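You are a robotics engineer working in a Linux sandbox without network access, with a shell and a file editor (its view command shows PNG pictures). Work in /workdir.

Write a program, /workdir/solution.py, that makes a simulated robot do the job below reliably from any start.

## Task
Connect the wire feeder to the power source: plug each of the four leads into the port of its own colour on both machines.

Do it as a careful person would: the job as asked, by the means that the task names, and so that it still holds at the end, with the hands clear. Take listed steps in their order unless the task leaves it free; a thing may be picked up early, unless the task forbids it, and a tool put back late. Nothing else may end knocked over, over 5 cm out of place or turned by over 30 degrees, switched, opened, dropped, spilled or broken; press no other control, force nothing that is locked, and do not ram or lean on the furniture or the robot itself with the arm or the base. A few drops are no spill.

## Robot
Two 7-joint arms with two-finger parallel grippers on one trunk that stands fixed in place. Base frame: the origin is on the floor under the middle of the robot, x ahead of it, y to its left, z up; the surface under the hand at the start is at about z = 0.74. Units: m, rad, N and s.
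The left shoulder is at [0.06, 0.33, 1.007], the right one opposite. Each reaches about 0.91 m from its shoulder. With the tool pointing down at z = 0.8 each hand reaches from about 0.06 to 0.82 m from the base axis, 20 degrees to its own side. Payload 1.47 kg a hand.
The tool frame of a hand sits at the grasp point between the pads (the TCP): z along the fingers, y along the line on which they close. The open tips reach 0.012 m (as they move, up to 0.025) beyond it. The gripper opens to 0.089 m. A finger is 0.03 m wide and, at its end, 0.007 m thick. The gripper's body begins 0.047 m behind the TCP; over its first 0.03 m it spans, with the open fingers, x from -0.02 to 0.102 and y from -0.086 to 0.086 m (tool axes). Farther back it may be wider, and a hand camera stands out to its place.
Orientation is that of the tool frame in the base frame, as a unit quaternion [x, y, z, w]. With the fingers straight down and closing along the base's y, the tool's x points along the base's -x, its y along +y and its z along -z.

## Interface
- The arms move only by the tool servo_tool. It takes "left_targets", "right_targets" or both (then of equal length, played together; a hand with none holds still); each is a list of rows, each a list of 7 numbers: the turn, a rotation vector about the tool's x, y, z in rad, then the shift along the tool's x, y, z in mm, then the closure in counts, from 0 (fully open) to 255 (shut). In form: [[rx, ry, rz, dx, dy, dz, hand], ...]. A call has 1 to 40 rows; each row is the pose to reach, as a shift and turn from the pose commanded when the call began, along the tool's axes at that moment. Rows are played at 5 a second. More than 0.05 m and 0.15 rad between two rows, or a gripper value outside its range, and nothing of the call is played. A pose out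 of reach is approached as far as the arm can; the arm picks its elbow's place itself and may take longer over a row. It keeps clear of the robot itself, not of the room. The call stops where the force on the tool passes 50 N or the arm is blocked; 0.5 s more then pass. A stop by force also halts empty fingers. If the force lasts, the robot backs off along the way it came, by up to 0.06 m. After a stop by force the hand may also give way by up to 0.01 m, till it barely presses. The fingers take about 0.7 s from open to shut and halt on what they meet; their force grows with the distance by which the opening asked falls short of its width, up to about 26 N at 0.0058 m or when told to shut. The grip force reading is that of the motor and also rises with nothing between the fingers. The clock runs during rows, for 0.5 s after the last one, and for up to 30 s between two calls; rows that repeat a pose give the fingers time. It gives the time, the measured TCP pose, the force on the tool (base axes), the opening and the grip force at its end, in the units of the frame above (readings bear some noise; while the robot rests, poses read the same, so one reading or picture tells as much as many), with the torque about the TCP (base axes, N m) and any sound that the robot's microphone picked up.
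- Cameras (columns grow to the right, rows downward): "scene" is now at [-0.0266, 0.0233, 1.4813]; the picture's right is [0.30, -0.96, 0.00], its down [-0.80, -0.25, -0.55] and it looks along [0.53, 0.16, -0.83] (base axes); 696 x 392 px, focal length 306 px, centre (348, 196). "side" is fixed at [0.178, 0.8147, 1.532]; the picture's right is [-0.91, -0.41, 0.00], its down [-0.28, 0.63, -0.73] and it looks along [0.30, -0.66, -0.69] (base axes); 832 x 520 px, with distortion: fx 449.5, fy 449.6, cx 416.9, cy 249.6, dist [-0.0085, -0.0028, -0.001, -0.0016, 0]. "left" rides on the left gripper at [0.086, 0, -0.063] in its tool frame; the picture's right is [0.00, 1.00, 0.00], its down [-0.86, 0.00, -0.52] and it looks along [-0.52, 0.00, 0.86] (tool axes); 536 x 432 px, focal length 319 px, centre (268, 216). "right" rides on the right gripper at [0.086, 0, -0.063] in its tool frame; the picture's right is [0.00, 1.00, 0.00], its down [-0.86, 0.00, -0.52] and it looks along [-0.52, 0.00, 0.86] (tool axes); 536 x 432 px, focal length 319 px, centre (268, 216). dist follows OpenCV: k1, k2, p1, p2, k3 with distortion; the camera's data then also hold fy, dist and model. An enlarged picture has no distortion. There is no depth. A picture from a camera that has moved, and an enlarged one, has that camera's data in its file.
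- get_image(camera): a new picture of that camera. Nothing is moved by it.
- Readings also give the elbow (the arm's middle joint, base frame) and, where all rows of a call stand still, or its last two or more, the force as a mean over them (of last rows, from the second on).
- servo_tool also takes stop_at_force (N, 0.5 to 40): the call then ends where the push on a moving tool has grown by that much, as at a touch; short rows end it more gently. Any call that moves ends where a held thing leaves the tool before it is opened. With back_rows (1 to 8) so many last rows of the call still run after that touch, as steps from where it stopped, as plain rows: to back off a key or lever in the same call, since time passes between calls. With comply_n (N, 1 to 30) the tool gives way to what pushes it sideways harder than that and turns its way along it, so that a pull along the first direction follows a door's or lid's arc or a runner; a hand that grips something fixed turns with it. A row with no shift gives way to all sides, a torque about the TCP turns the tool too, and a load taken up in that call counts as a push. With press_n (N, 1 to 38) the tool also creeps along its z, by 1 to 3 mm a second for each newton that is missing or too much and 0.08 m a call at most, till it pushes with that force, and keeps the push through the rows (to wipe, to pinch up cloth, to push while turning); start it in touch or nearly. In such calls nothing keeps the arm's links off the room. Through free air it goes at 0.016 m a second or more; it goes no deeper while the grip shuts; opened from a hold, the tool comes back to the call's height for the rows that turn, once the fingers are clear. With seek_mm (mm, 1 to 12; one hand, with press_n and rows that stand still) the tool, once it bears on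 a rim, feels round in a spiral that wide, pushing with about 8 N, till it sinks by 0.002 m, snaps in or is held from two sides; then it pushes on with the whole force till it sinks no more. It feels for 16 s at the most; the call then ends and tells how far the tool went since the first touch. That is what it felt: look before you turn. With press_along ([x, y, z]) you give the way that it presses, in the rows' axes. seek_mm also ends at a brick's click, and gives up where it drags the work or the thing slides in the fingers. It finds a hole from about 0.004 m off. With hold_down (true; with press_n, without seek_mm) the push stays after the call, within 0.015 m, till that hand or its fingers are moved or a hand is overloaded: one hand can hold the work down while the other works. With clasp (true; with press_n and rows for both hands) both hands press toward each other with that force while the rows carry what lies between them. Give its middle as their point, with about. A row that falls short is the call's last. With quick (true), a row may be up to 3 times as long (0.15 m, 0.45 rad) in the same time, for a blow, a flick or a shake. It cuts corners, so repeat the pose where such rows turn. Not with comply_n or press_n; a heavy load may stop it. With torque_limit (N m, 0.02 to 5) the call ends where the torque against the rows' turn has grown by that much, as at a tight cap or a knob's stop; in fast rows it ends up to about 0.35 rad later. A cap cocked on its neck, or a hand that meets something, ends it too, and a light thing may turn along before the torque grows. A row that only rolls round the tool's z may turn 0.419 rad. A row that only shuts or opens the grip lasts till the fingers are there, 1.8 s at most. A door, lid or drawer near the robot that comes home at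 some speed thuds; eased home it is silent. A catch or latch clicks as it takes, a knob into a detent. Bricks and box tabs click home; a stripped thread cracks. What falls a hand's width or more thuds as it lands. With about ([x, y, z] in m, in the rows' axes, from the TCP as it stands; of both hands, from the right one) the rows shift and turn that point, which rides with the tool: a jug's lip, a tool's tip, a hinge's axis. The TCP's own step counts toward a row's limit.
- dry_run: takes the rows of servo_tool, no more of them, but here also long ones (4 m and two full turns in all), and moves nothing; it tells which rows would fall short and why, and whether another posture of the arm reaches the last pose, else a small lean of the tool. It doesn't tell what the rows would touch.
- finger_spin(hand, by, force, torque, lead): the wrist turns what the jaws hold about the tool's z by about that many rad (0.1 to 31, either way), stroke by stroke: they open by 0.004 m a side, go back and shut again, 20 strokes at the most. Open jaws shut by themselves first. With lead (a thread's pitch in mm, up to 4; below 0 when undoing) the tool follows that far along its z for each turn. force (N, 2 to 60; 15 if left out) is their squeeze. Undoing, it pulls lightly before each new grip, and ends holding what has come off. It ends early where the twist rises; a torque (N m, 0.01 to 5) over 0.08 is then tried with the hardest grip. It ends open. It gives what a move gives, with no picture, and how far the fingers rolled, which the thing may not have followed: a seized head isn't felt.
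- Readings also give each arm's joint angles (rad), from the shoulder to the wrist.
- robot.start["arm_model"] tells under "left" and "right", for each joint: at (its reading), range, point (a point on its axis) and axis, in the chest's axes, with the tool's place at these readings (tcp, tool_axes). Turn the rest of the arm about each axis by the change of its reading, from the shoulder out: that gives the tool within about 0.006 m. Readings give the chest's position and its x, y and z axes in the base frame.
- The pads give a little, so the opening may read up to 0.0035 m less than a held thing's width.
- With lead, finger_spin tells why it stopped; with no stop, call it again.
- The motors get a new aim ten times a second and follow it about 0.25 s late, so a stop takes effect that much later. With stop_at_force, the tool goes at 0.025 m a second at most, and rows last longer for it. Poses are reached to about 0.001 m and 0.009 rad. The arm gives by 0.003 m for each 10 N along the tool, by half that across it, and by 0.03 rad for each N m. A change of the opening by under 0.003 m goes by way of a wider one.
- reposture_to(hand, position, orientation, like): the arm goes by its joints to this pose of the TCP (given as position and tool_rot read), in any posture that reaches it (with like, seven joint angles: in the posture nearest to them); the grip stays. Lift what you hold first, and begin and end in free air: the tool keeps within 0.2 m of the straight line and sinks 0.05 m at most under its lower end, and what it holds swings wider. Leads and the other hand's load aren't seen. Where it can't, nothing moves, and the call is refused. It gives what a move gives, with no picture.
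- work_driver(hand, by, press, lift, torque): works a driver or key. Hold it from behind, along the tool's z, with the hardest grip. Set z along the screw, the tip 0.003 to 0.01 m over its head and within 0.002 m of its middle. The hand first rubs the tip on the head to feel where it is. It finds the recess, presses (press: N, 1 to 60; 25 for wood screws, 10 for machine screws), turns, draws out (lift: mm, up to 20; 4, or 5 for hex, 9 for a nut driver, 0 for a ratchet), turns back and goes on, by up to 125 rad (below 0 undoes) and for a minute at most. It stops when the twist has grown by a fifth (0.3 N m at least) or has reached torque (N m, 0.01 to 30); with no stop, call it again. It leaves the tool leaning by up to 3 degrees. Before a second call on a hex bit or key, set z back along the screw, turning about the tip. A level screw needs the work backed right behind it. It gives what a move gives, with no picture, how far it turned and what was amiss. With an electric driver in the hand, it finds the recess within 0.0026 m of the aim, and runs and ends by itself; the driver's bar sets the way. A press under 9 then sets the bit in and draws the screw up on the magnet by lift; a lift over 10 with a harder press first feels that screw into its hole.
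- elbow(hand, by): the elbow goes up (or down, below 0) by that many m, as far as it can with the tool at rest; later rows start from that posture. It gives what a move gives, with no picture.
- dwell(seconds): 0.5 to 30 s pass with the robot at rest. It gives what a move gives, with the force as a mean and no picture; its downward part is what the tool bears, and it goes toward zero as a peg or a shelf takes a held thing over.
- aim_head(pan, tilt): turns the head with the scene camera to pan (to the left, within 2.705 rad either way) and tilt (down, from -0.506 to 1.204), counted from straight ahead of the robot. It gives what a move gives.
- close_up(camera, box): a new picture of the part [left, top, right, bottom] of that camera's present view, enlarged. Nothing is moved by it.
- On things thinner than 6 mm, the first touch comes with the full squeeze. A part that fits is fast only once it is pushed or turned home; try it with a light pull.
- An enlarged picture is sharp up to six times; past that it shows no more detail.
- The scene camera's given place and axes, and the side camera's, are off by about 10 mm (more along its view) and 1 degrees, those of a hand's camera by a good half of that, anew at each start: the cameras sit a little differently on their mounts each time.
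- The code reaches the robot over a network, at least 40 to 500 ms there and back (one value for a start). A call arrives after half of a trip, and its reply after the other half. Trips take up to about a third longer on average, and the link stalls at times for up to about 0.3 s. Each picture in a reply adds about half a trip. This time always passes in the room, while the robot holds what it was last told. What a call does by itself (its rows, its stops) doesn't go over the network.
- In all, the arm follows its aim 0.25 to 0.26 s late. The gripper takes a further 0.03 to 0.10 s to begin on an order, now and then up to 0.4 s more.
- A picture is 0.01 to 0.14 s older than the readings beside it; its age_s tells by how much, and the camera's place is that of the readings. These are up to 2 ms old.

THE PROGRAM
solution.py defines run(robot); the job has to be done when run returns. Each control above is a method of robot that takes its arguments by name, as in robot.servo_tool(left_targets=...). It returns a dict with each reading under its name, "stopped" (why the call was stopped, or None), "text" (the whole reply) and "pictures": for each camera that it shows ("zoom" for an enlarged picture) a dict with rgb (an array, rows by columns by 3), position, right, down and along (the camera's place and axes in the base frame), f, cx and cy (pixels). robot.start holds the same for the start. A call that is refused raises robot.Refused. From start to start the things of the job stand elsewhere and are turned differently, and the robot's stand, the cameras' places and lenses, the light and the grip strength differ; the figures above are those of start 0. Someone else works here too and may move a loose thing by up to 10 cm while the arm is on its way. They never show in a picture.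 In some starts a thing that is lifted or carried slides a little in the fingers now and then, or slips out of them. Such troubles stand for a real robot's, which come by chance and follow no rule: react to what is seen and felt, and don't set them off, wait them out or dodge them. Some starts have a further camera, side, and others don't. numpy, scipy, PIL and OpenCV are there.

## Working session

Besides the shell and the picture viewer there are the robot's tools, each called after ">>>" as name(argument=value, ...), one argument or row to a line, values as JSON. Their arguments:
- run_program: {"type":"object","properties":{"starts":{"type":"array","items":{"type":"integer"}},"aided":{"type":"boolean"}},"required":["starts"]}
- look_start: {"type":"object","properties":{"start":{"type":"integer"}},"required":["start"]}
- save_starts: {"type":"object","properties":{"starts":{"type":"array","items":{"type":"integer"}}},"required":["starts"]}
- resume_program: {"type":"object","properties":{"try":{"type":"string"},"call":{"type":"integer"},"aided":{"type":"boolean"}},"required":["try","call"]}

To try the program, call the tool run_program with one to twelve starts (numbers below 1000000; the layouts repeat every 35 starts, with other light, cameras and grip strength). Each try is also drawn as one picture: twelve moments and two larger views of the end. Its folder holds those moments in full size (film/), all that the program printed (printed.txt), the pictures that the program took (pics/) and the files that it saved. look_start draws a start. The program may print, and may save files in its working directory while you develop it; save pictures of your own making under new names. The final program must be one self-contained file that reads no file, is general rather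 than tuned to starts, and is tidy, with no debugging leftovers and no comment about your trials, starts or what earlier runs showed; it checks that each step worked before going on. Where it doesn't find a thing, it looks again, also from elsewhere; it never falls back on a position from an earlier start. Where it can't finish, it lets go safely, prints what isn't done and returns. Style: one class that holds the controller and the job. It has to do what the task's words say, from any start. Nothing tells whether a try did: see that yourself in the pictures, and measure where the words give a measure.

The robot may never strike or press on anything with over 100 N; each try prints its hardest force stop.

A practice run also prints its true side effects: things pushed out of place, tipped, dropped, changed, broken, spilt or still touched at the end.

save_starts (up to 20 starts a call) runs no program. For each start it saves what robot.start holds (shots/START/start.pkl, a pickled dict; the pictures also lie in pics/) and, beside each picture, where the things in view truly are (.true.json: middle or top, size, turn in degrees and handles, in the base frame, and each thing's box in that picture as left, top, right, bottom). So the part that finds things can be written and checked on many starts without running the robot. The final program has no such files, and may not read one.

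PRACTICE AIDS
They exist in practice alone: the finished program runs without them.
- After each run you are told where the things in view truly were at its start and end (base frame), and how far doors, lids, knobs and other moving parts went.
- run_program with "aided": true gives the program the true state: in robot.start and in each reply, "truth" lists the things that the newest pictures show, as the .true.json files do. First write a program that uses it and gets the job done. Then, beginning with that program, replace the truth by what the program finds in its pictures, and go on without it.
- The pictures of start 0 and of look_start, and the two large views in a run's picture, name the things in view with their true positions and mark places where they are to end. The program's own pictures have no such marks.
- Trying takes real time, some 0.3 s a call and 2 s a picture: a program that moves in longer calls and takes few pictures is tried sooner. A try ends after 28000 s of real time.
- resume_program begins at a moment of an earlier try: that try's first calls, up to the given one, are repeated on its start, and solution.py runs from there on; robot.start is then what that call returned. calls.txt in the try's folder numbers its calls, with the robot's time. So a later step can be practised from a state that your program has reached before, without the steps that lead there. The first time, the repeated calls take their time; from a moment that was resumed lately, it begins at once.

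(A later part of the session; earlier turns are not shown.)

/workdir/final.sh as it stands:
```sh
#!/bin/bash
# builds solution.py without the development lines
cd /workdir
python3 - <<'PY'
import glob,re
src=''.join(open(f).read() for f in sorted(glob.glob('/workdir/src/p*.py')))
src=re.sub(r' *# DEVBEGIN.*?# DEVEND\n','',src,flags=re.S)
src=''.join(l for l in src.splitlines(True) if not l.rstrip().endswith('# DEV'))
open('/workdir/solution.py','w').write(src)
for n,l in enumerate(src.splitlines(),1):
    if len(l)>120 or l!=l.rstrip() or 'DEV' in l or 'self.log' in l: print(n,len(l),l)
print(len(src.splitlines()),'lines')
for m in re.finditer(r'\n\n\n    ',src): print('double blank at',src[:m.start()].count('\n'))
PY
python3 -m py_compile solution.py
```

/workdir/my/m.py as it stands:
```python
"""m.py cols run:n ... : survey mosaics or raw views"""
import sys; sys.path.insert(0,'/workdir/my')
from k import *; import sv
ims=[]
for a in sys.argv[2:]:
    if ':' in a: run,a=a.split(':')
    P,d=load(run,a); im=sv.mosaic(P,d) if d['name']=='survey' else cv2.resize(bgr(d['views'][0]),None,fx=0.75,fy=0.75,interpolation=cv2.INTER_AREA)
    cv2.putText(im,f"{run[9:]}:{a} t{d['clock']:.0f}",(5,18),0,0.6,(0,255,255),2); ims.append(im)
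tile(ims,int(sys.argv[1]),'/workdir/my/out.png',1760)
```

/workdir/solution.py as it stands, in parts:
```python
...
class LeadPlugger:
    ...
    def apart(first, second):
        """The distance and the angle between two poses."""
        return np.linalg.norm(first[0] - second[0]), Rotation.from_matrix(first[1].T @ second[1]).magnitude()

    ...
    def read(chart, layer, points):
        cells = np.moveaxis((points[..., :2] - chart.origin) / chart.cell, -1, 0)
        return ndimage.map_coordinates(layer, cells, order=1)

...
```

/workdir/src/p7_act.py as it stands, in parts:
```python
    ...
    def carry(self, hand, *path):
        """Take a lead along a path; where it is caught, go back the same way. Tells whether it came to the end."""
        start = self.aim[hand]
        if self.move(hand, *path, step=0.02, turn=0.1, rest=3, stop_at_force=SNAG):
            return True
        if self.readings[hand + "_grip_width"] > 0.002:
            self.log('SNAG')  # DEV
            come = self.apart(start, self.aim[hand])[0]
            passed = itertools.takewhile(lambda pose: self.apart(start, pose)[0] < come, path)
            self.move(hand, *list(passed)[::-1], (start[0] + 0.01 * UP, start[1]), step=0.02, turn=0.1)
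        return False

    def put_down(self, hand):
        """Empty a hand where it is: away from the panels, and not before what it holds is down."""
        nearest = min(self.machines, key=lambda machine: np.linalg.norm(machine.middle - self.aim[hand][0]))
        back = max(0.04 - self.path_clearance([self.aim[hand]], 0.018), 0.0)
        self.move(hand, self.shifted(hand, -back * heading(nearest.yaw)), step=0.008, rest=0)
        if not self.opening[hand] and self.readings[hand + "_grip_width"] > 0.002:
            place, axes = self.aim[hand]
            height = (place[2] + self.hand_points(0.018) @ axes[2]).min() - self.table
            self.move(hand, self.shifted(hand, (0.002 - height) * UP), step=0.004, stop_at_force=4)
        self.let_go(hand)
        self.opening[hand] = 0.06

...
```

```bash
cd /workdir && cat my/lg.sh; my/lg.sh 029_start890016 160 265 170; echo ------; my/lg.sh 029_start890016 475 510 170; echo -----; my/lg.sh 029_start963878 260 360 170
```

```text
#!/bin/bash
# lg.sh run t0 t1
awk -v a=$2 -v b=$3 '{t=substr($1,2)+0; if (t>=a && t<=b) print}' /workdir/runs/$1/log.txt | cut -c1-${4:-330}
[161.4]    . r [0.6076, -0.1725, 0.8554] err 1.1 0.009 F [0.5, -0.3, 0.0] w 0.0256 q [0.0, 0.3, 0.3, 2.2, -2.4, 0.4, 2.5]
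[161.4] ===  red IN
[163.2]    . r [0.6073, -0.1754, 1.0516] err 4.4 0.009 F [-0.6, -1.3, 0.1] w 0.0256 q [0.0, -0.1, 0.2, 2.3, -1.2, 0.2, 1.3]
[166.8]    . r [0.489, -0.1996, 1.0981] err 0.1 0.003 F [-0.8, 0.3, 0.0] w 0.0883 q [0.3, -0.4, 0.1, 2.2, -0.1, 1.0, 0.4]
[166.8] kept 9 survey
[166.8] errands red(0.553,0.344,88,0.88) black(0.505,0.446,90,0.79) black(0.518,-0.153,-90,0.66) blue(0.471,-0.274,-84,0.59) blue(0.405,0.322,94,0.83) yellow(0.456,0.286,
[166.8] plans 3 clutter 0
[166.8] deliver left red lean 0.96
[172.0]    . l [0.5501, 0.3028, 0.8131] err 2.8 0.003 F [0.2, -0.3, 0.9] w 0.0235 q [0.2, 0.6, 0.2, 1.9, -1.0, 1.4, 2.5]
[172.0] kept 10 hover
[172.0] hover red [0.5532, 0.3448, 0.7472] 1.5407 [0.98, 0.98, 0.0, 1.0, 0.0, 0.78, 0.0] clutter 0 moved 0.0006 0.0021
[174.6]    . l [0.5513, 0.3263, 0.7833] err 1.4 0.002 F [-0.8, -0.6, 0.2] w 0.0235 q [0.2, 0.6, 0.2, 1.9, -1.0, 1.3, 2.6]
[177.3]    . l [0.5517, 0.3269, 0.7668] err 1.3 0.002 F [0.3, -0.1, 0.7] w 0.0235 q [0.2, 0.7, 0.2, 1.9, -1.0, 1.3, 2.6] stopped in row 10 (left hand): the force on the t
[178.3]    . l [0.5515, 0.3269, 0.7677] err 1.4 0.004 F [-0.5, 0.8, 0.8] w 0.0235 q [0.2, 0.7, 0.2, 1.9, -1.0, 1.3, 2.6]
[179.7]    . l [0.5515, 0.3269, 0.7676] err 1.5 0.004 F [0.3, 0.8, 0.6] w 0.0148 q [0.2, 0.7, 0.2, 1.9, -1.0, 1.3, 2.6]
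[179.7]    outline red [-1.2, 0.6, 0.1, 0.0, 0.7] 0.66
[179.7] kept 11 inhand
[179.7] INHAND nose 3.5 lean 0.96 
[183.6]    . l [0.5509, 0.327, 0.8259] err 149.2 1.375 F [0.6, 0.4, 0.2] w 0.0001 q [0.2, 0.5, 0.2, 1.9, -1.0, 1.4, 2.5] stopped in row 5 (left hand): the held thing left
[184.3]    . l [0.5511, 0.3268, 0.8259] err 0.3 0.002 F [-0.2, -0.1, 0.3] w 0.0001 q [0.2, 0.5, 0.2, 1.9, -1.0, 1.4, 2.5]
[185.7]    . l [0.551, 0.3268, 0.8259] err 0.2 0.002 F [-0.5, -1.0, -0.7] w 0.022 q [0.2, 0.5, 0.2, 1.9, -1.0, 1.4, 2.5]
[187.1]    . l [0.5499, 0.3286, 0.87] err 2.2 0.000 F [-0.4, 0.7, -0.1] w 0.022 q [0.2, 0.4, 0.2, 1.9, -1.0, 1.4, 2.4]
[187.1] ===  red not in
[188.6]    . l [0.552, 0.3262, 1.048] err 2.1 0.005 F [-0.1, -0.2, -0.8] w 0.06 q [0.2, 0.2, 0.2, 1.7, -0.9, 1.7, 2.1]
[193.2]    . l [0.4887, 0.3607, 1.0984] err 0.5 0.004 F [0.4, 0.2, -0.7] w 0.0888 q [0.4, -0.5, -0.4, 2.2, -0.2, 1.0, 0.1]
[193.2] kept 12 survey
[193.2] errands red(0.559,0.340,85,0.89) black(0.506,0.446,91,0.76) black(0.518,-0.153,-90,0.65) blue(0.471,-0.274,-84,0.58) blue(0.406,0.323,95,0.84) yellow(0.456,0.286,
[193.2] plans 3 clutter 0
[193.2] deliver left red lean 0.96
[198.4]    . l [0.5527, 0.2966, 0.8135] err 2.4 0.003 F [0.7, 0.0, -1.0] w 0.0234 q [0.2, 0.6, 0.2, 1.9, -1.0, 1.4, 2.5]
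[198.4] kept 13 hover
[198.4] hover red [0.5584, 0.3407, 0.7472] 1.4802 [0.97, 0.99, 0.0, 1.0, 0.0, 0.78, 0.0] clutter 0 moved 0.0006 0.0047
[200.9]    . l [0.5577, 0.3216, 0.7827] err 1.3 0.006 F [0.0, 0.4, 0.2] w 0.0234 q [0.2, 0.6, 0.2, 1.9, -1.1, 1.3, 2.6]
[203.5]    . l [0.5571, 0.3222, 0.7667] err 0.6 0.006 F [-0.8, 0.2, 1.5] w 0.0234 q [0.2, 0.7, 0.2, 1.9, -1.1, 1.3, 2.6]
[204.5]    . l [0.5557, 0.3223, 0.7666] err 1.2 0.006 F [-0.2, 0.7, 0.4] w 0.0234 q [0.2, 0.7, 0.2, 1.9, -1.1, 1.3, 2.6]
[205.7]    . l [0.5578, 0.3223, 0.7675] err 0.9 0.006 F [0.1, -0.1, 0.1] w 0.0234 q [0.2, 0.7, 0.2, 1.9, -1.1, 1.3, 2.6]
[207.0]    . l [0.5579, 0.3223, 0.7675] err 1.0 0.005 F [0.3, 0.2, 0.3] w 0.0151 q [0.2, 0.7, 0.2, 1.9, -1.1, 1.3, 2.6]
[207.0]    outline red [-0.8, 0.3, -0.0, 0.1, -1.3] 0.66
[207.0] kept 14 inhand
[207.0] INHAND nose 3.9 lean 0.96 
[209.7]    . l [0.5569, 0.3229, 0.7974] err 147.4 1.322 F [-0.2, -0.1, -0.9] w 0.0002 q [0.2, 0.6, 0.2, 1.9, -1.1, 1.3, 2.5] stopped in row 3 (left hand): the held thing 
[210.5]    . l [0.5571, 0.3227, 0.7975] err 0.3 0.002 F [-0.1, 0.8, -0.5] w 0.0002 q [0.2, 0.6, 0.2, 1.9, -1.1, 1.3, 2.5]
[211.9]    . l [0.5571, 0.3227, 0.7975] err 0.3 0.002 F [-0.7, 0.1, 0.5] w 0.0219 q [0.2, 0.6, 0.2, 1.9, -1.1, 1.3, 2.5]
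[213.2]    . l [0.5564, 0.3211, 0.843] err 2.0 0.003 F [-0.4, 0.3, -0.1] w 0.0219 q [0.2, 0.5, 0.2, 1.9, -1.0, 1.3, 2.5]
[213.2] ===  red not in
[215.2]    . l [0.5559, 0.3234, 1.0519] err 2.4 0.002 F [0.6, 0.5, 0.2] w 0.0598 q [0.2, 0.2, 0.2, 1.8, -0.9, 1.6, 2.1]
[219.5]    . l [0.4894, 0.3601, 1.0983] err 0.5 0.006 F [0.9, -0.8, -0.3] w 0.0887 q [0.4, -0.5, -0.4, 2.2, -0.2, 1.0, 0.1]
[219.5] kept 15 survey
[219.5] errands red(0.561,0.339,84,0.90) black(0.505,0.446,90,0.82) black(0.518,-0.153,-90,0.66) blue(0.471,-0.274,-84,0.59) blue(0.405,0.322,94,0.85) yellow(0.456,0.286,
[219.5] rests 4 grasps 12
[219.5] lay out left red [0.5608, 0.3393] 84 spot [0.5608, 0.3393] by [0.03, -0.075] L 0.0 ahead -0.0 lean 0.0 clutter 0
[225.6]    . l [0.5602, 0.3386, 0.8091] err 1.6 0.002 F [0.6, -1.0, -0.4] w 0.0237 q [0.6, 0.4, -0.7, 2.1, 0.4, 0.7, -2.0]
[225.6] kept 16 hover
[225.6] centre 0.001 0.9548 clutter 0
[227.8]    . l [0.5615, 0.3382, 0.7808] err 1.2 0.002 F [-0.5, -1.0, -0.4] w 0.0237 q [0.6, 0.5, -0.6, 2.1, 0.4, 0.7, -2.0]
[230.4]    . l [0.5616, 0.3397, 0.7652] err 0.5 0.002 F [-0.5, 1.0, -0.9] w 0.0237 q [0.6, 0.5, -0.6, 2.1, 0.5, 0.7, -2.0]
[231.7]    . l [0.5616, 0.3398, 0.7653] err 0.6 0.002 F [0.5, 0.9, 0.8] w 0.0149 q [0.6, 0.5, -0.6, 2.1, 0.5, 0.7, -2.0]
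[237.7]    . l [0.5895, 0.2645, 0.805] err 1.4 0.003 F [-0.2, 0.0, -0.1] w 0.0149 q [0.6, 0.5, -0.6, 2.0, 0.4, 0.8, -2.0]
[238.9]    . l [0.5732, 0.2615, 0.8056] err 0.5 0.003 F [0.1, 0.0, -0.7] w 0.0149 q [0.7, 0.4, -0.6, 2.0, 0.3, 0.8, -2.0]
[241.6]    . l [0.5728, 0.2616, 0.7656] err 1.2 0.004 F [0.3, 0.7, 0.1] w 0.0149 q [0.6, 0.5, -0.5, 2.0, 0.4, 0.7, -2.0]
[243.0]    . l [0.5728, 0.2616, 0.7657] err 1.1 0.004 F [0.2, 0.4, 0.1] w 0.0258 q [0.6, 0.5, -0.5, 2.0, 0.4, 0.7, -2.0]
[244.4]    . l [0.5739, 0.2619, 0.812] err 1.3 0.003 F [-0.5, 0.1, 0.4] w 0.0258 q [0.7, 0.4, -0.6, 2.0, 0.3, 0.8, -2.0]
[244.4] ===  red not in
[246.1]    . l [0.574, 0.2621, 1.0485] err 1.9 0.003 F [0.0, 0.5, -1.1] w 0.0606 q [0.7, 0.2, -0.6, 1.6, 0.1, 1.4, -1.8]
[250.7]    . l [0.4894, 0.3606, 1.0984] err 0.5 0.004 F [0.4, 0.2, -0.8] w 0.0887 q [0.4, -0.5, -0.4, 2.2, -0.2, 1.0, 0.1]
[250.7] kept 17 survey
[254.4]    . l [0.4292, 0.3703, 1.068] err 0.3 0.002 F [-0.1, 0.0, 0.3] w 0.0887 q [-0.5, -0.7, 0.3, 2.5, 0.3, 1.0, -0.4]
[257.1]    . r [0.4294, -0.0495, 1.0682] err 0.4 0.002 F [-0.2, 0.3, -0.4] w 0.0883 q [-0.0, -0.4, 0.7, 2.2, -0.0, 1.0, 0.7]
[257.1] kept 18 survey
[257.1] errands red(0.574,0.261,68,0.94) black(0.506,0.446,91,0.82) black(0.518,-0.151,-90,0.55) blue(0.471,-0.276,-83,0.89) blue(0.405,0.322,94,0.87) yellow(0.456,0.286,
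[257.1] plans 3 clutter 0
[262.6]    . r [0.3305, -0.4599, 1.1401] err 0.5 0.002 F [-0.5, -0.1, -0.3] w 0.0883 q [-0.1, -0.8, -0.2, 2.2, -0.1, 1.4, -0.3]
[262.6] deliver left red lean 0.96
------
[477.0]    . r [0.489, -0.1992, 1.0982] err 0.4 0.003 F [1.1, 0.8, -0.4] w 0.0887 q [0.3, -0.4, 0.0, 2.2, -0.1, 1.0, 0.4]
[477.0] kept 35 survey
[477.0] errands blue(0.471,-0.275,-84,0.59) blue(0.405,0.322,95,0.85) yellow(0.456,0.286,79,0.93) yellow(0.331,-0.303,-103,0.90)
[477.0] plans 3 clutter 0
[477.0] deliver right blue lean 0.96
[482.1]    . r [0.4669, -0.2332, 0.8105] err 2.3 0.001 F [-0.1, -0.8, 0.0] w 0.0233 q [0.1, 0.5, 0.5, 2.1, -1.0, 1.5, 2.7]
[482.1] kept 36 hover
[482.1] hover blue [0.4718, -0.2746, 0.7472] -1.4555 [0.95, 0.93, 0.0, 1.0, 0.0, 0.36, 0.0] clutter 0 moved 0.0004 0.0119
[484.7]    . r [0.4705, -0.2561, 0.7825] err 1.1 0.004 F [-0.7, 1.3, 0.0] w 0.0233 q [0.1, 0.6, 0.5, 2.1, -1.1, 1.4, 2.8]
[487.2]    . r [0.4694, -0.2554, 0.767] err 0.9 0.004 F [0.0, 0.5, -0.2] w 0.0233 q [0.1, 0.6, 0.5, 2.1, -1.1, 1.4, 2.8]
[488.2]    . r [0.4694, -0.2554, 0.7671] err 1.7 0.004 F [0.1, 0.0, -0.2] w 0.0233 q [0.1, 0.6, 0.5, 2.1, -1.1, 1.4, 2.8]
[489.2]    . r [0.4696, -0.2578, 0.7671] err 0.6 0.004 F [0.5, 0.9, -0.6] w 0.0233 q [0.1, 0.6, 0.5, 2.1, -1.1, 1.4, 2.8]
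[490.6]    . r [0.4696, -0.2577, 0.7672] err 0.6 0.004 F [0.3, -0.7, -0.2] w 0.0149 q [0.1, 0.6, 0.5, 2.1, -1.1, 1.4, 2.8]
[490.6]    outline blue [-2.4, -0.2, 0.5, -0.8, -0.7] 0.61
[490.6] kept 37 inhand
[490.6] INHAND nose 2.5 lean 0.97 
[497.1]    . r [0.5083, -0.205, 0.8355] err 121.4 0.965 F [-0.4, -0.3, -0.9] w 0.0 q [0.1, 0.4, 0.6, 2.2, -1.3, 1.2, 2.5] stopped in row 10 (right hand): the held thing l
[497.9]    . r [0.5083, -0.205, 0.8355] err 0.0 0.003 F [-0.5, 0.7, 0.7] w 0.0 q [0.1, 0.4, 0.6, 2.2, -1.3, 1.2, 2.5]
[499.4]    . r [0.5083, -0.2051, 0.8355] err 0.1 0.003 F [0.5, 0.0, 1.0] w 0.0218 q [0.1, 0.4, 0.6, 2.2, -1.3, 1.2, 2.5]
[500.8]    . r [0.5087, -0.204, 0.8814] err 1.4 0.001 F [0.3, 0.2, 0.4] w 0.0218 q [0.1, 0.2, 0.6, 2.3, -1.2, 1.2, 2.4]
[500.8] ===  blue not in
[502.4]    . r [0.5075, -0.2055, 1.0517] err 2.2 0.005 F [-0.5, -1.0, -0.8] w 0.0598 q [0.1, -0.1, 0.6, 2.1, -0.9, 1.3, 2.0]
[506.4]    . r [0.4895, -0.1995, 1.0978] err 0.6 0.003 F [0.5, -0.2, 0.6] w 0.0887 q [0.3, -0.4, 0.0, 2.2, -0.1, 1.0, 0.4]
[506.4] kept 38 survey
[506.4] errands blue(0.512,-0.249,-71,0.62) blue(0.404,0.339,94,0.82) yellow(0.456,0.286,79,0.94) yellow(0.331,-0.303,-103,0.90)
[506.4] plans 3 clutter 0
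[506.4] deliver right blue lean 0.96
-----
[264.1]    . l [0.3641, 0.3601, 1.0985] err 0.4 0.005 F [0.2, 0.7, 0.1] w 0.0886 q [-0.6, -1.0, 0.3, 2.5, 0.4, 1.2, -0.4]
[266.3]    . r [0.3643, -0.1999, 1.0988] err 0.1 0.002 F [-0.2, 0.0, 0.1] w 0.0885 q [0.4, -0.8, 0.1, 2.4, -0.2, 1.1, 0.5]
[266.3] kept 17 survey
[266.3] errands yellow(0.456,-0.202,-71,0.91) black(0.404,0.322,90,0.85) black(0.364,-0.275,-97,0.77) blue(0.299,0.302,84,0.88) blue(0.234,-0.294,-96,0.87)
[266.3] plans 0 clutter 0
[266.3] rests 4 grasps 12
[266.3] lay out right yellow [0.456, -0.2017] -71 spot [0.4227, -0.1097] by [-0.083, -0.0609] L 0.102 ahead 0.0 lean 0.0 clutter 0
[271.4]    . r [0.4215, -0.1114, 0.8121] err 2.3 0.003 F [0.6, 0.1, 0.4] w 0.0145 q [0.2, 0.1, 0.3, 2.4, -0.1, 0.6, 1.8]
[271.4] kept 18 hover
[271.4] centre -0.001 0.9157 clutter 81
[273.6]    . r [0.4224, -0.1108, 0.7818] err 0.9 0.003 F [1.0, -0.4, -0.2] w 0.0145 q [0.2, 0.2, 0.3, 2.4, -0.1, 0.5, 1.8]
[276.1]    . r [0.4221, -0.1109, 0.7655] err 1.0 0.003 F [0.2, -0.3, 0.0] w 0.0145 q [0.2, 0.2, 0.3, 2.4, -0.2, 0.5, 1.8]
[277.3]    . r [0.4208, -0.1097, 0.7658] err 1.3 0.003 F [0.1, 0.2, 0.0] w 0.0145 q [0.2, 0.2, 0.3, 2.4, -0.2, 0.5, 1.9]
[278.4]    . r [0.4219, -0.1094, 0.7667] err 1.0 0.003 F [-0.3, -0.3, 0.1] w 0.0145 q [0.2, 0.2, 0.3, 2.4, -0.2, 0.5, 1.9]
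[279.8]    . r [0.4218, -0.1094, 0.7667] err 1.1 0.003 F [0.6, 0.6, 0.1] w 0.005 q [0.2, 0.2, 0.3, 2.4, -0.2, 0.5, 1.9]
[285.2]    . r [0.3689, -0.1518, 0.8096] err 35.0 0.213 F [5.2, 0.8, -0.5] w 0.005 q [0.2, -0.1, 0.3, 2.7, 0.1, 0.5, 1.2] stopped in row 10 (right hand): the force on the
[285.2] SNAG
[287.4]    . r [0.421, -0.1088, 0.7808] err 4.4 0.032 F [-0.1, 0.5, 0.2] w 0.005 q [0.2, 0.2, 0.3, 2.4, -0.1, 0.5, 1.8]
[288.2]    . r [0.4191, -0.1089, 0.7805] err 4.0 0.031 F [0.2, -0.3, -0.3] w 0.005 q [0.2, 0.2, 0.3, 2.4, -0.1, 0.5, 1.8]
[289.5]    . r [0.4195, -0.1091, 0.7711] err 4.0 0.031 F [0.3, -0.5, -0.7] w 0.005 q [0.2, 0.2, 0.3, 2.4, -0.1, 0.5, 1.8]
[290.9]    . r [0.4194, -0.1091, 0.771] err 3.9 0.031 F [-0.8, -0.5, -0.3] w 0.0228 q [0.2, 0.2, 0.3, 2.4, -0.1, 0.5, 1.8]
[292.2]    . r [0.4194, -0.1084, 0.8164] err 4.4 0.032 F [0.6, -0.2, -0.3] w 0.0228 q [0.2, 0.1, 0.3, 2.4, -0.1, 0.6, 1.8]
[292.2] ===  yellow not in
[293.9]    . r [0.4183, -0.1133, 1.0554] err 6.9 0.034 F [1.0, -1.1, 0.0] w 0.0609 q [0.2, -0.2, 0.3, 2.0, 0.1, 1.3, 1.7]
[297.3]    . r [0.3641, -0.2001, 1.0988] err 0.2 0.003 F [0.7, -0.2, -0.1] w 0.0889 q [0.5, -0.8, 0.1, 2.4, -0.2, 1.1, 0.5]
[297.3] kept 19 survey
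[297.3] errands yellow(0.477,-0.187,-48,0.92) black(0.404,0.322,90,0.85) black(0.365,-0.275,-97,0.75) blue(0.299,0.302,84,0.88) blue(0.235,-0.294,-97,0.86)
[297.3] plans 0 clutter 0
[297.3] rests 4 grasps 12
[297.3] lay out right yellow [0.4774, -0.1865] -48 spot [0.4144, -0.1148] by [-0.0655, -0.0555] L 0.1021 ahead 0.0 lean 0.0 clutter 2
[301.9]    . r [0.4131, -0.1152, 0.813] err 2.4 0.002 F [0.3, -0.2, 0.3] w 0.0141 q [0.3, 0.1, 0.3, 2.4, -0.0, 0.6, 1.5]
[301.9] kept 20 hover
[301.9] centre -0.001 0.92 clutter 67
[304.0]    . r [0.4131, -0.1146, 0.7823] err 1.0 0.003 F [-0.8, 0.3, 0.2] w 0.0141 q [0.3, 0.2, 0.3, 2.5, -0.1, 0.5, 1.5]
[306.5]    . r [0.4125, -0.1151, 0.7664] err 1.3 0.004 F [0.2, 0.1, 1.1] w 0.0141 q [0.3, 0.2, 0.2, 2.5, -0.1, 0.5, 1.5]
[307.7]    . r [0.4152, -0.1145, 0.7653] err 1.2 0.002 F [0.3, -0.2, -0.8] w 0.0141 q [0.3, 0.2, 0.2, 2.4, -0.1, 0.5, 1.5]
[308.8]    . r [0.4137, -0.1161, 0.7659] err 0.7 0.002 F [-0.6, 0.0, 0.7] w 0.0141 q [0.3, 0.2, 0.2, 2.5, -0.1, 0.5, 1.5]
[310.2]    . r [0.4137, -0.1161, 0.7659] err 0.7 0.004 F [-1.0, -1.1, 0.1] w 0.0044 q [0.3, 0.2, 0.2, 2.5, -0.1, 0.5, 1.5]
[315.2]    . r [0.3702, -0.155, 0.8075] err 26.3 0.084 F [4.0, 2.7, 0.2] w 0.0044 q [0.3, -0.1, 0.3, 2.7, 0.0, 0.5, 1.1] stopped in row 8 (right hand): the force on the t
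[315.2] SNAG
[317.0]    . r [0.4123, -0.118, 0.7773] err 2.1 0.029 F [-0.3, -0.1, 0.7] w 0.0044 q [0.3, 0.2, 0.3, 2.5, -0.1, 0.5, 1.5]
[318.2]    . r [0.3952, -0.1137, 0.7774] err 1.8 0.030 F [-0.8, 0.5, 0.0] w 0.0044 q [0.3, 0.1, 0.3, 2.5, -0.1, 0.5, 1.5]
[319.5]    . r [0.3952, -0.1149, 0.7718] err 4.7 0.029 F [-0.1, 0.4, -0.3] w 0.0044 q [0.3, 0.2, 0.3, 2.5, -0.1, 0.5, 1.5] stopped in row 4 (right hand): the force on the
[320.9]    . r [0.3955, -0.1147, 0.7723] err 1.3 0.029 F [1.4, 0.5, 1.3] w 0.0225 q [0.3, 0.2, 0.3, 2.5, -0.1, 0.5, 1.5]
[322.2]    . r [0.3954, -0.116, 0.8173] err 2.2 0.029 F [0.3, 0.3, 0.3] w 0.0225 q [0.3, 0.0, 0.3, 2.5, -0.0, 0.6, 1.4]
[322.2] ===  yellow not in
[324.1]    . r [0.392, -0.118, 1.0464] err 7.1 0.030 F [-0.5, 0.8, -0.1] w 0.0605 q [0.3, -0.3, 0.3, 2.1, 0.1, 1.3, 1.4]
[327.2]    . r [0.3644, -0.2003, 1.0986] err 0.4 0.003 F [-0.2, -0.5, -0.4] w 0.0882 q [0.4, -0.8, 0.1, 2.4, -0.2, 1.1, 0.5]
[327.2] kept 21 survey
[327.2] errands yellow(0.464,-0.181,-34,0.92) black(0.405,0.317,93,0.87) black(0.364,-0.281,-95,0.80) blue(0.299,0.302,84,0.88) blue(0.235,-0.294,-97,0.85)
[327.2] plans 0 clutter 6
[327.2] rests 4 grasps 12
[327.2] lay out right yellow [0.464, -0.1813] -34 spot [0.3201, -0.0043] by [-0.0159, 0.0051] L 0.2417 ahead 0.0 lean 0.0 clutter 0
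[332.4]    . r [0.3195, -0.0054, 0.81] err 1.6 0.003 F [-0.5, -0.4, -0.5] w 0.0144 q [0.2, 0.1, 0.7, 2.4, -0.1, 0.6, 2.4]
[332.4] kept 22 hover
[332.4] centre -0.003 0.9161 clutter 0
[334.5]    . r [0.3175, -0.0062, 0.7821] err 1.4 0.003 F [-0.2, -0.2, -0.9] w 0.0144 q [0.2, 0.2, 0.6, 2.4, -0.2, 0.5, 2.5]
[337.1]    . r [0.3186, -0.0046, 0.7661] err 1.1 0.003 F [0.0, 0.1, -0.5] w 0.0144 q [0.3, 0.3, 0.6, 2.4, -0.3, 0.5, 2.5]
[338.2]    . r [0.3165, -0.0049, 0.7663] err 0.3 0.003 F [0.6, -0.5, 0.1] w 0.0144 q [0.3, 0.3, 0.6, 2.4, -0.3, 0.5, 2.5]
[339.4]    . r [0.3177, -0.0058, 0.7652] err 1.2 0.003 F [-0.1, -0.9, -0.5] w 0.0144 q [0.3, 0.3, 0.6, 2.4, -0.3, 0.5, 2.5]
[340.7]    . r [0.3177, -0.0058, 0.7653] err 1.1 0.001 F [-0.6, -0.8, 0.6] w 0.0052 q [0.3, 0.3, 0.6, 2.4, -0.3, 0.5, 2.5]
[344.1]    . r [0.3041, -0.0008, 0.8057] err 1.7 0.003 F [0.3, -0.5, 0.5] w 0.0052 q [0.3, 0.1, 0.7, 2.5, -0.1, 0.6, 2.6]
[344.8]    . r [0.304, -0.0009, 0.8056] err 1.8 0.003 F [0.5, 0.2, -0.1] w 0.0052 q [0.3, 0.1, 0.7, 2.5, -0.1, 0.6, 2.6]
[347.6]    . r [0.3031, 0.0002, 0.7675] err 1.3 0.003 F [0.0, 0.4, -0.5] w 0.0052 q [0.3, 0.2, 0.6, 2.5, -0.3, 0.5, 2.7]
[349.3]    . r [0.3031, 0.0002, 0.7675] err 1.3 0.003 F [-1.1, 0.3, 0.4] w 0.0222 q [0.3, 0.2, 0.6, 2.5, -0.3, 0.5, 2.7]
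[350.6]    . r [0.3045, -0.0007, 0.8125] err 1.6 0.003 F [0.5, 0.9, -0.5] w 0.0222 q [0.3, 0.1, 0.7, 2.5, -0.1, 0.6, 2.6]
[350.6] ===  yellow not in
[352.4]    . r [0.3032, -0.0011, 1.0513] err 2.4 0.002 F [-0.5, 0.9, 0.4] w 0.06 q [0.3, -0.3, 0.6, 2.0, 0.2, 1.3, 2.3]
[356.5]    . r [0.3643, -0.2001, 1.0988] err 0.1 0.003 F [-0.2, -0.9, 0.5] w 0.0888 q [0.5, -0.8, 0.0, 2.4, -0.2, 1.2, 0.5]
[356.5] kept 23 survey
[356.5] errands yellow(0.430,-0.185,-35,0.92) black(0.405,0.317,93,0.87) black(0.364,-0.281,-94,0.79) blue(0.299,0.302,84,0.88) blue(0.234,-0.294,-97,0.88)
[356.5] plans 3 clutter 0
[356.5] deliver right yellow lean 0.96
```

View /workdir/runs/029_start890016/film.png

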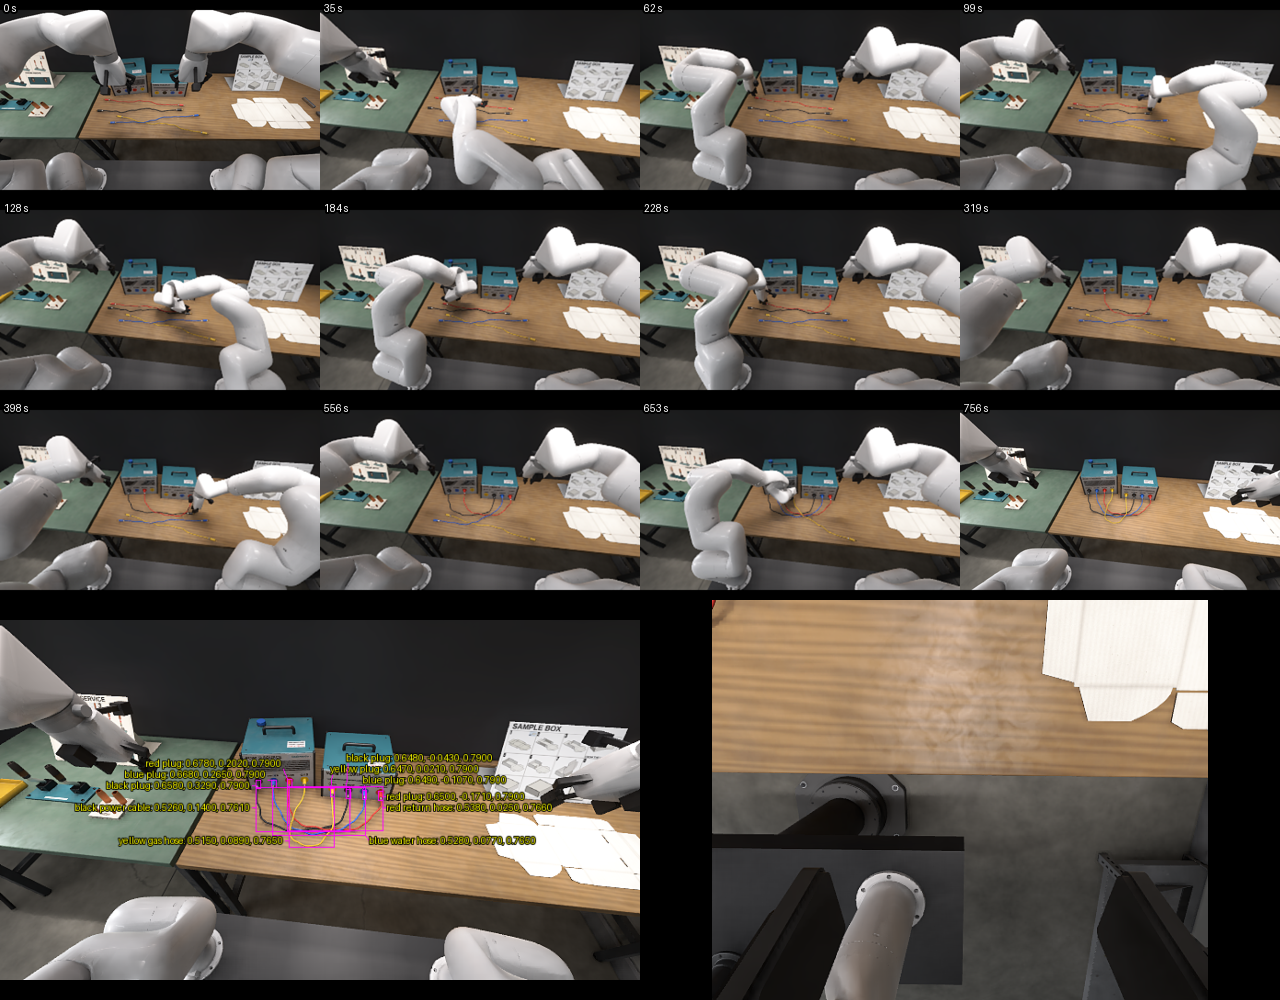

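```bash
cd /workdir && python3 my/m.py 2 029_start963878:17 029_start963878:18 029_start963878:20 029_start963878:21; grep -n "SNAG" -B1 runs/029_start963878/log.txt | cut -c1-600
```

```text
187-[285.2]    . r [0.3689, -0.1518, 0.8096] err 35.0 0.213 F [5.2, 0.8, -0.5] w 0.005 q [0.2, -0.1, 0.3, 2.7, 0.1, 0.5, 1.2] stopped in row 10 (right hand): the force on the tool changed by as much as was asked; the commanded pose now 
188:[285.2] SNAG
--
210-[315.2]    . r [0.3702, -0.155, 0.8075] err 26.3 0.084 F [4.0, 2.7, 0.2] w 0.0044 q [0.3, -0.1, 0.3, 2.7, 0.0, 0.5, 1.1] stopped in row 8 (right hand): the force on the tool changed by as much as was asked; the commanded pose now l
211:[315.2] SNAG
```

View /workdir/my/out.png

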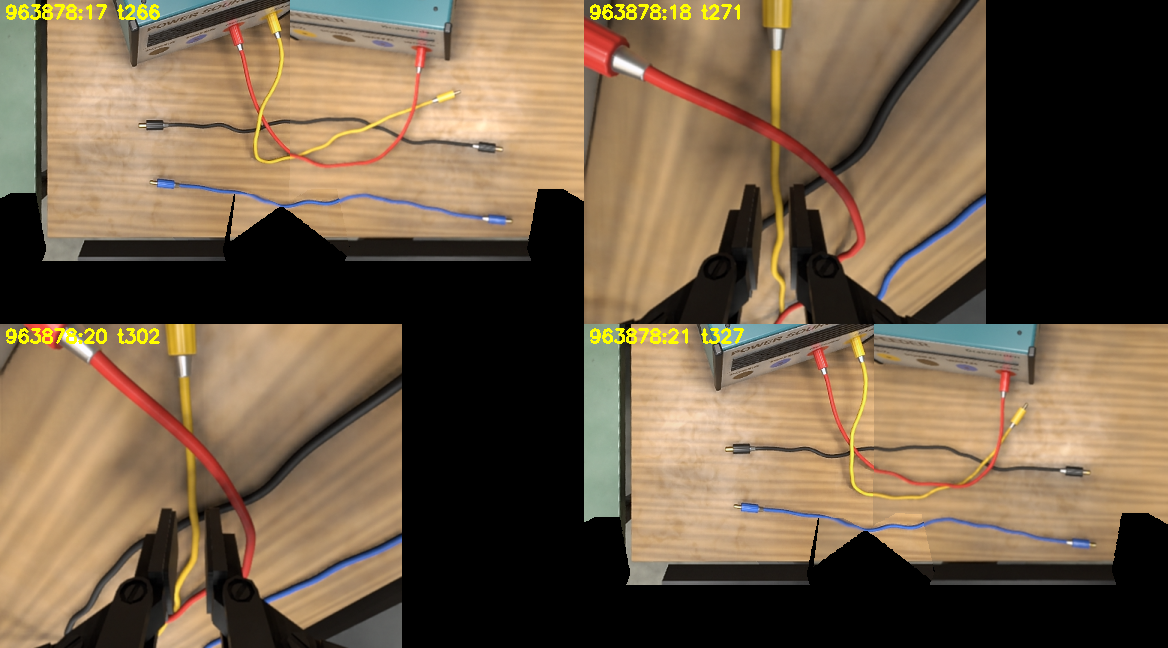

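```bash
cd /workdir && echo "" >> src/p5_leads.py && ./final.sh && python3 my/lint.py; grep -n -B2 -A1 "# -----" solution.py | cut -c1-100 | head -70; rm -rf src_bak4; cp -r src src_bak4; md5sum solution.py; sed -n 100,112p runs/029_start890016/calls.txt | cut -c1-300; grep -c "held thing" runs/029_start890016/calls.txt; ls runs/029_start890016
```

```text
1417 lines
unused fn __init__
undefined self attrs set() unused methods {'__init__', 'run'}
119-        self.measured = False
120-
121:    # ---------------------------------------------------------------- controller
122-
--
232-        self.move(hand, pose, rest=2)
233-
234:    # ------------------------------------------------------------------- cameras
235-
--
315-        return np.clip(0.5 + excess / 0.4, 0, 1)
316-
317:    # ------------------------------------------------------------------ machines
318-
--
523-        return places.max() < 0.0015
524-
525:    # ----------------------------------------------------------------- clearance
526-
--
560-        return self.machine_distance(np.array([place + outline @ axes.T for place, axes in poses
561-
562:    # --------------------------------------------------------------------- leads
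563-
--
812-        return middle + pose[:3] @ frame / 1000, np.cos(pitch) * way + np.sin(pitch) * frame[2],
813-
814:    # ------------------------------------------------------------------ planning
815-
--
1036-            yield rest.place + swing @ (place - plug.place), swing @ axes
1037-
1038:    # ------------------------------------------------------------------ handling
1039-
--
1282-        return False
1283-
1284:    # ---------------------------------------------------------------- inspection
1285-
--
1336-                return
1337-
1338:    # ----------------------------------------------------------------------- job
1339-
920a6a308c8b1da054f49806fbb3b44a  solution.py
100 141.3 s servo_tool
101 142.5 s servo_tool
102 144.7 s servo_tool
103 146.6 s servo_tool
104 148.6 s servo_tool
105 150.6 s servo_tool
106 152.5 s servo_tool
107 154.5 s servo_tool
108 156.5 s servo_tool
109 158.4 s servo_tool
110 159.8 s servo_tool
111 161.4 s servo_tool
112 163.2 s servo_tool
0
calls.txt
film
film.png
k001_survey.pkl
k002_hover.pkl
k003_survey.pkl
k004_hover.pkl
k005_survey.pkl
k006_hover.pkl
k007_inhand.pkl
k008_inhand.pkl
k009_survey.pkl
k010_hover.pkl
k011_inhand.pkl
k012_survey.pkl
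k013_hover.pkl
k014_inhand.pkl
k015_survey.pkl
k016_hover.pkl
k017_survey.pkl
k018_survey.pkl
k019_hover.pkl
k020_inhand.pkl
k021_inhand.pkl
k022_survey.pkl
k023_survey.pkl
k024_survey.pkl
k025_hover.pkl
k026_inhand.pkl
k027_inhand.pkl
k028_survey.pkl
k029_survey.pkl
k030_hover.pkl
k031_survey.pkl
k032_hover.pkl
k033_inhand.pkl
k034_inhand.pkl
k035_survey.pkl
k036_hover.pkl
k037_inhand.pkl
k038_survey.pkl
k039_hover.pkl
k040_inhand.pkl
k041_inhand.pkl
k042_survey.pkl
k043_hover.pkl
k044_inhand.pkl
k045_inhand.pkl
k046_survey.pkl
k047_hover.pkl
k048_inhand.pkl
k049_inhand.pkl
k050_survey.pkl
k051_hover.pkl
k052_inhand.pkl
k053_inhand.pkl
k054_port.pkl
k055_port.pkl
k056_port.pkl
k057_port.pkl
k058_port.pkl
k059_port.pkl
k060_port.pkl
k061_port.pkl
log.txt
pics
printed.txt
solution.py
```

```bash
cd /workdir && python3 - <<'E'
p='src/p7_act.py'
s=open(p).read()
a='''        if not self.opening[hand] and self.readings[hand + "_grip_width"] > 0.002:
'''
b='''        if self.readings[hand + "_grip_width"] <= 0.002:
            print(f"A lead slipped out of the {hand} hand.")
        elif not self.opening[hand]:
'''
assert s.count(a)==1
s=s.replace(a,b)
a='''            come = self.apart(start, self.aim[hand])[0]
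'''
b='''            print(f"The lead in the {hand} hand is caught and is taken back.")
'''+a
assert s.count(a)==1
s=s.replace(a,b)
open(p,'w').write(s)
E
./final.sh && python3 my/lint.py; grep -n -A26 "def carry(self" solution.py; md5sum solution.py
```

```text
1420 lines
unused fn __init__
undefined self attrs set() unused methods {'__init__', 'run'}
1075:    def carry(self, hand, *path):
1076-        """Take a lead along a path; where it is caught, go back the same way. Tells whether it came to the end."""
1077-        start = self.aim[hand]
1078-        if self.move(hand, *path, step=0.02, turn=0.1, rest=3, stop_at_force=SNAG):
1079-            return True
1080-        if self.readings[hand + "_grip_width"] > 0.002:
1081-            print(f"The lead in the {hand} hand is caught and is taken back.")
1082-            come = self.apart(start, self.aim[hand])[0]
1083-            passed = itertools.takewhile(lambda pose: self.apart(start, pose)[0] < come, path)
1084-            self.move(hand, *list(passed)[::-1], (start[0] + 0.01 * UP, start[1]), step=0.02, turn=0.1)
1085-        return False
1086-
1087-    def put_down(self, hand):
1088-        """Empty a hand where it is: away from the panels, and not before what it holds is down."""
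1089-        nearest = min(self.machines, key=lambda machine: np.linalg.norm(machine.middle - self.aim[hand][0]))
1090-        back = max(0.04 - self.path_clearance([self.aim[hand]], 0.018), 0.0)
1091-        self.move(hand, self.shifted(hand, -back * heading(nearest.yaw)), step=0.008, rest=0)
1092-        if self.readings[hand + "_grip_width"] <= 0.002:
1093-            print(f"A lead slipped out of the {hand} hand.")
1094-        elif not self.opening[hand]:
1095-            place, axes = self.aim[hand]
1096-            height = (place[2] + self.hand_points(0.018) @ axes[2]).min() - self.table
1097-            self.move(hand, self.shifted(hand, (0.002 - height) * UP), step=0.004, stop_at_force=4)
1098-        self.let_go(hand)
1099-        self.opening[hand] = 0.06
1100-
1101-    def measure_hold(self, view, held):
68caf86fe57862a4d042b77282697810  solution.py
```

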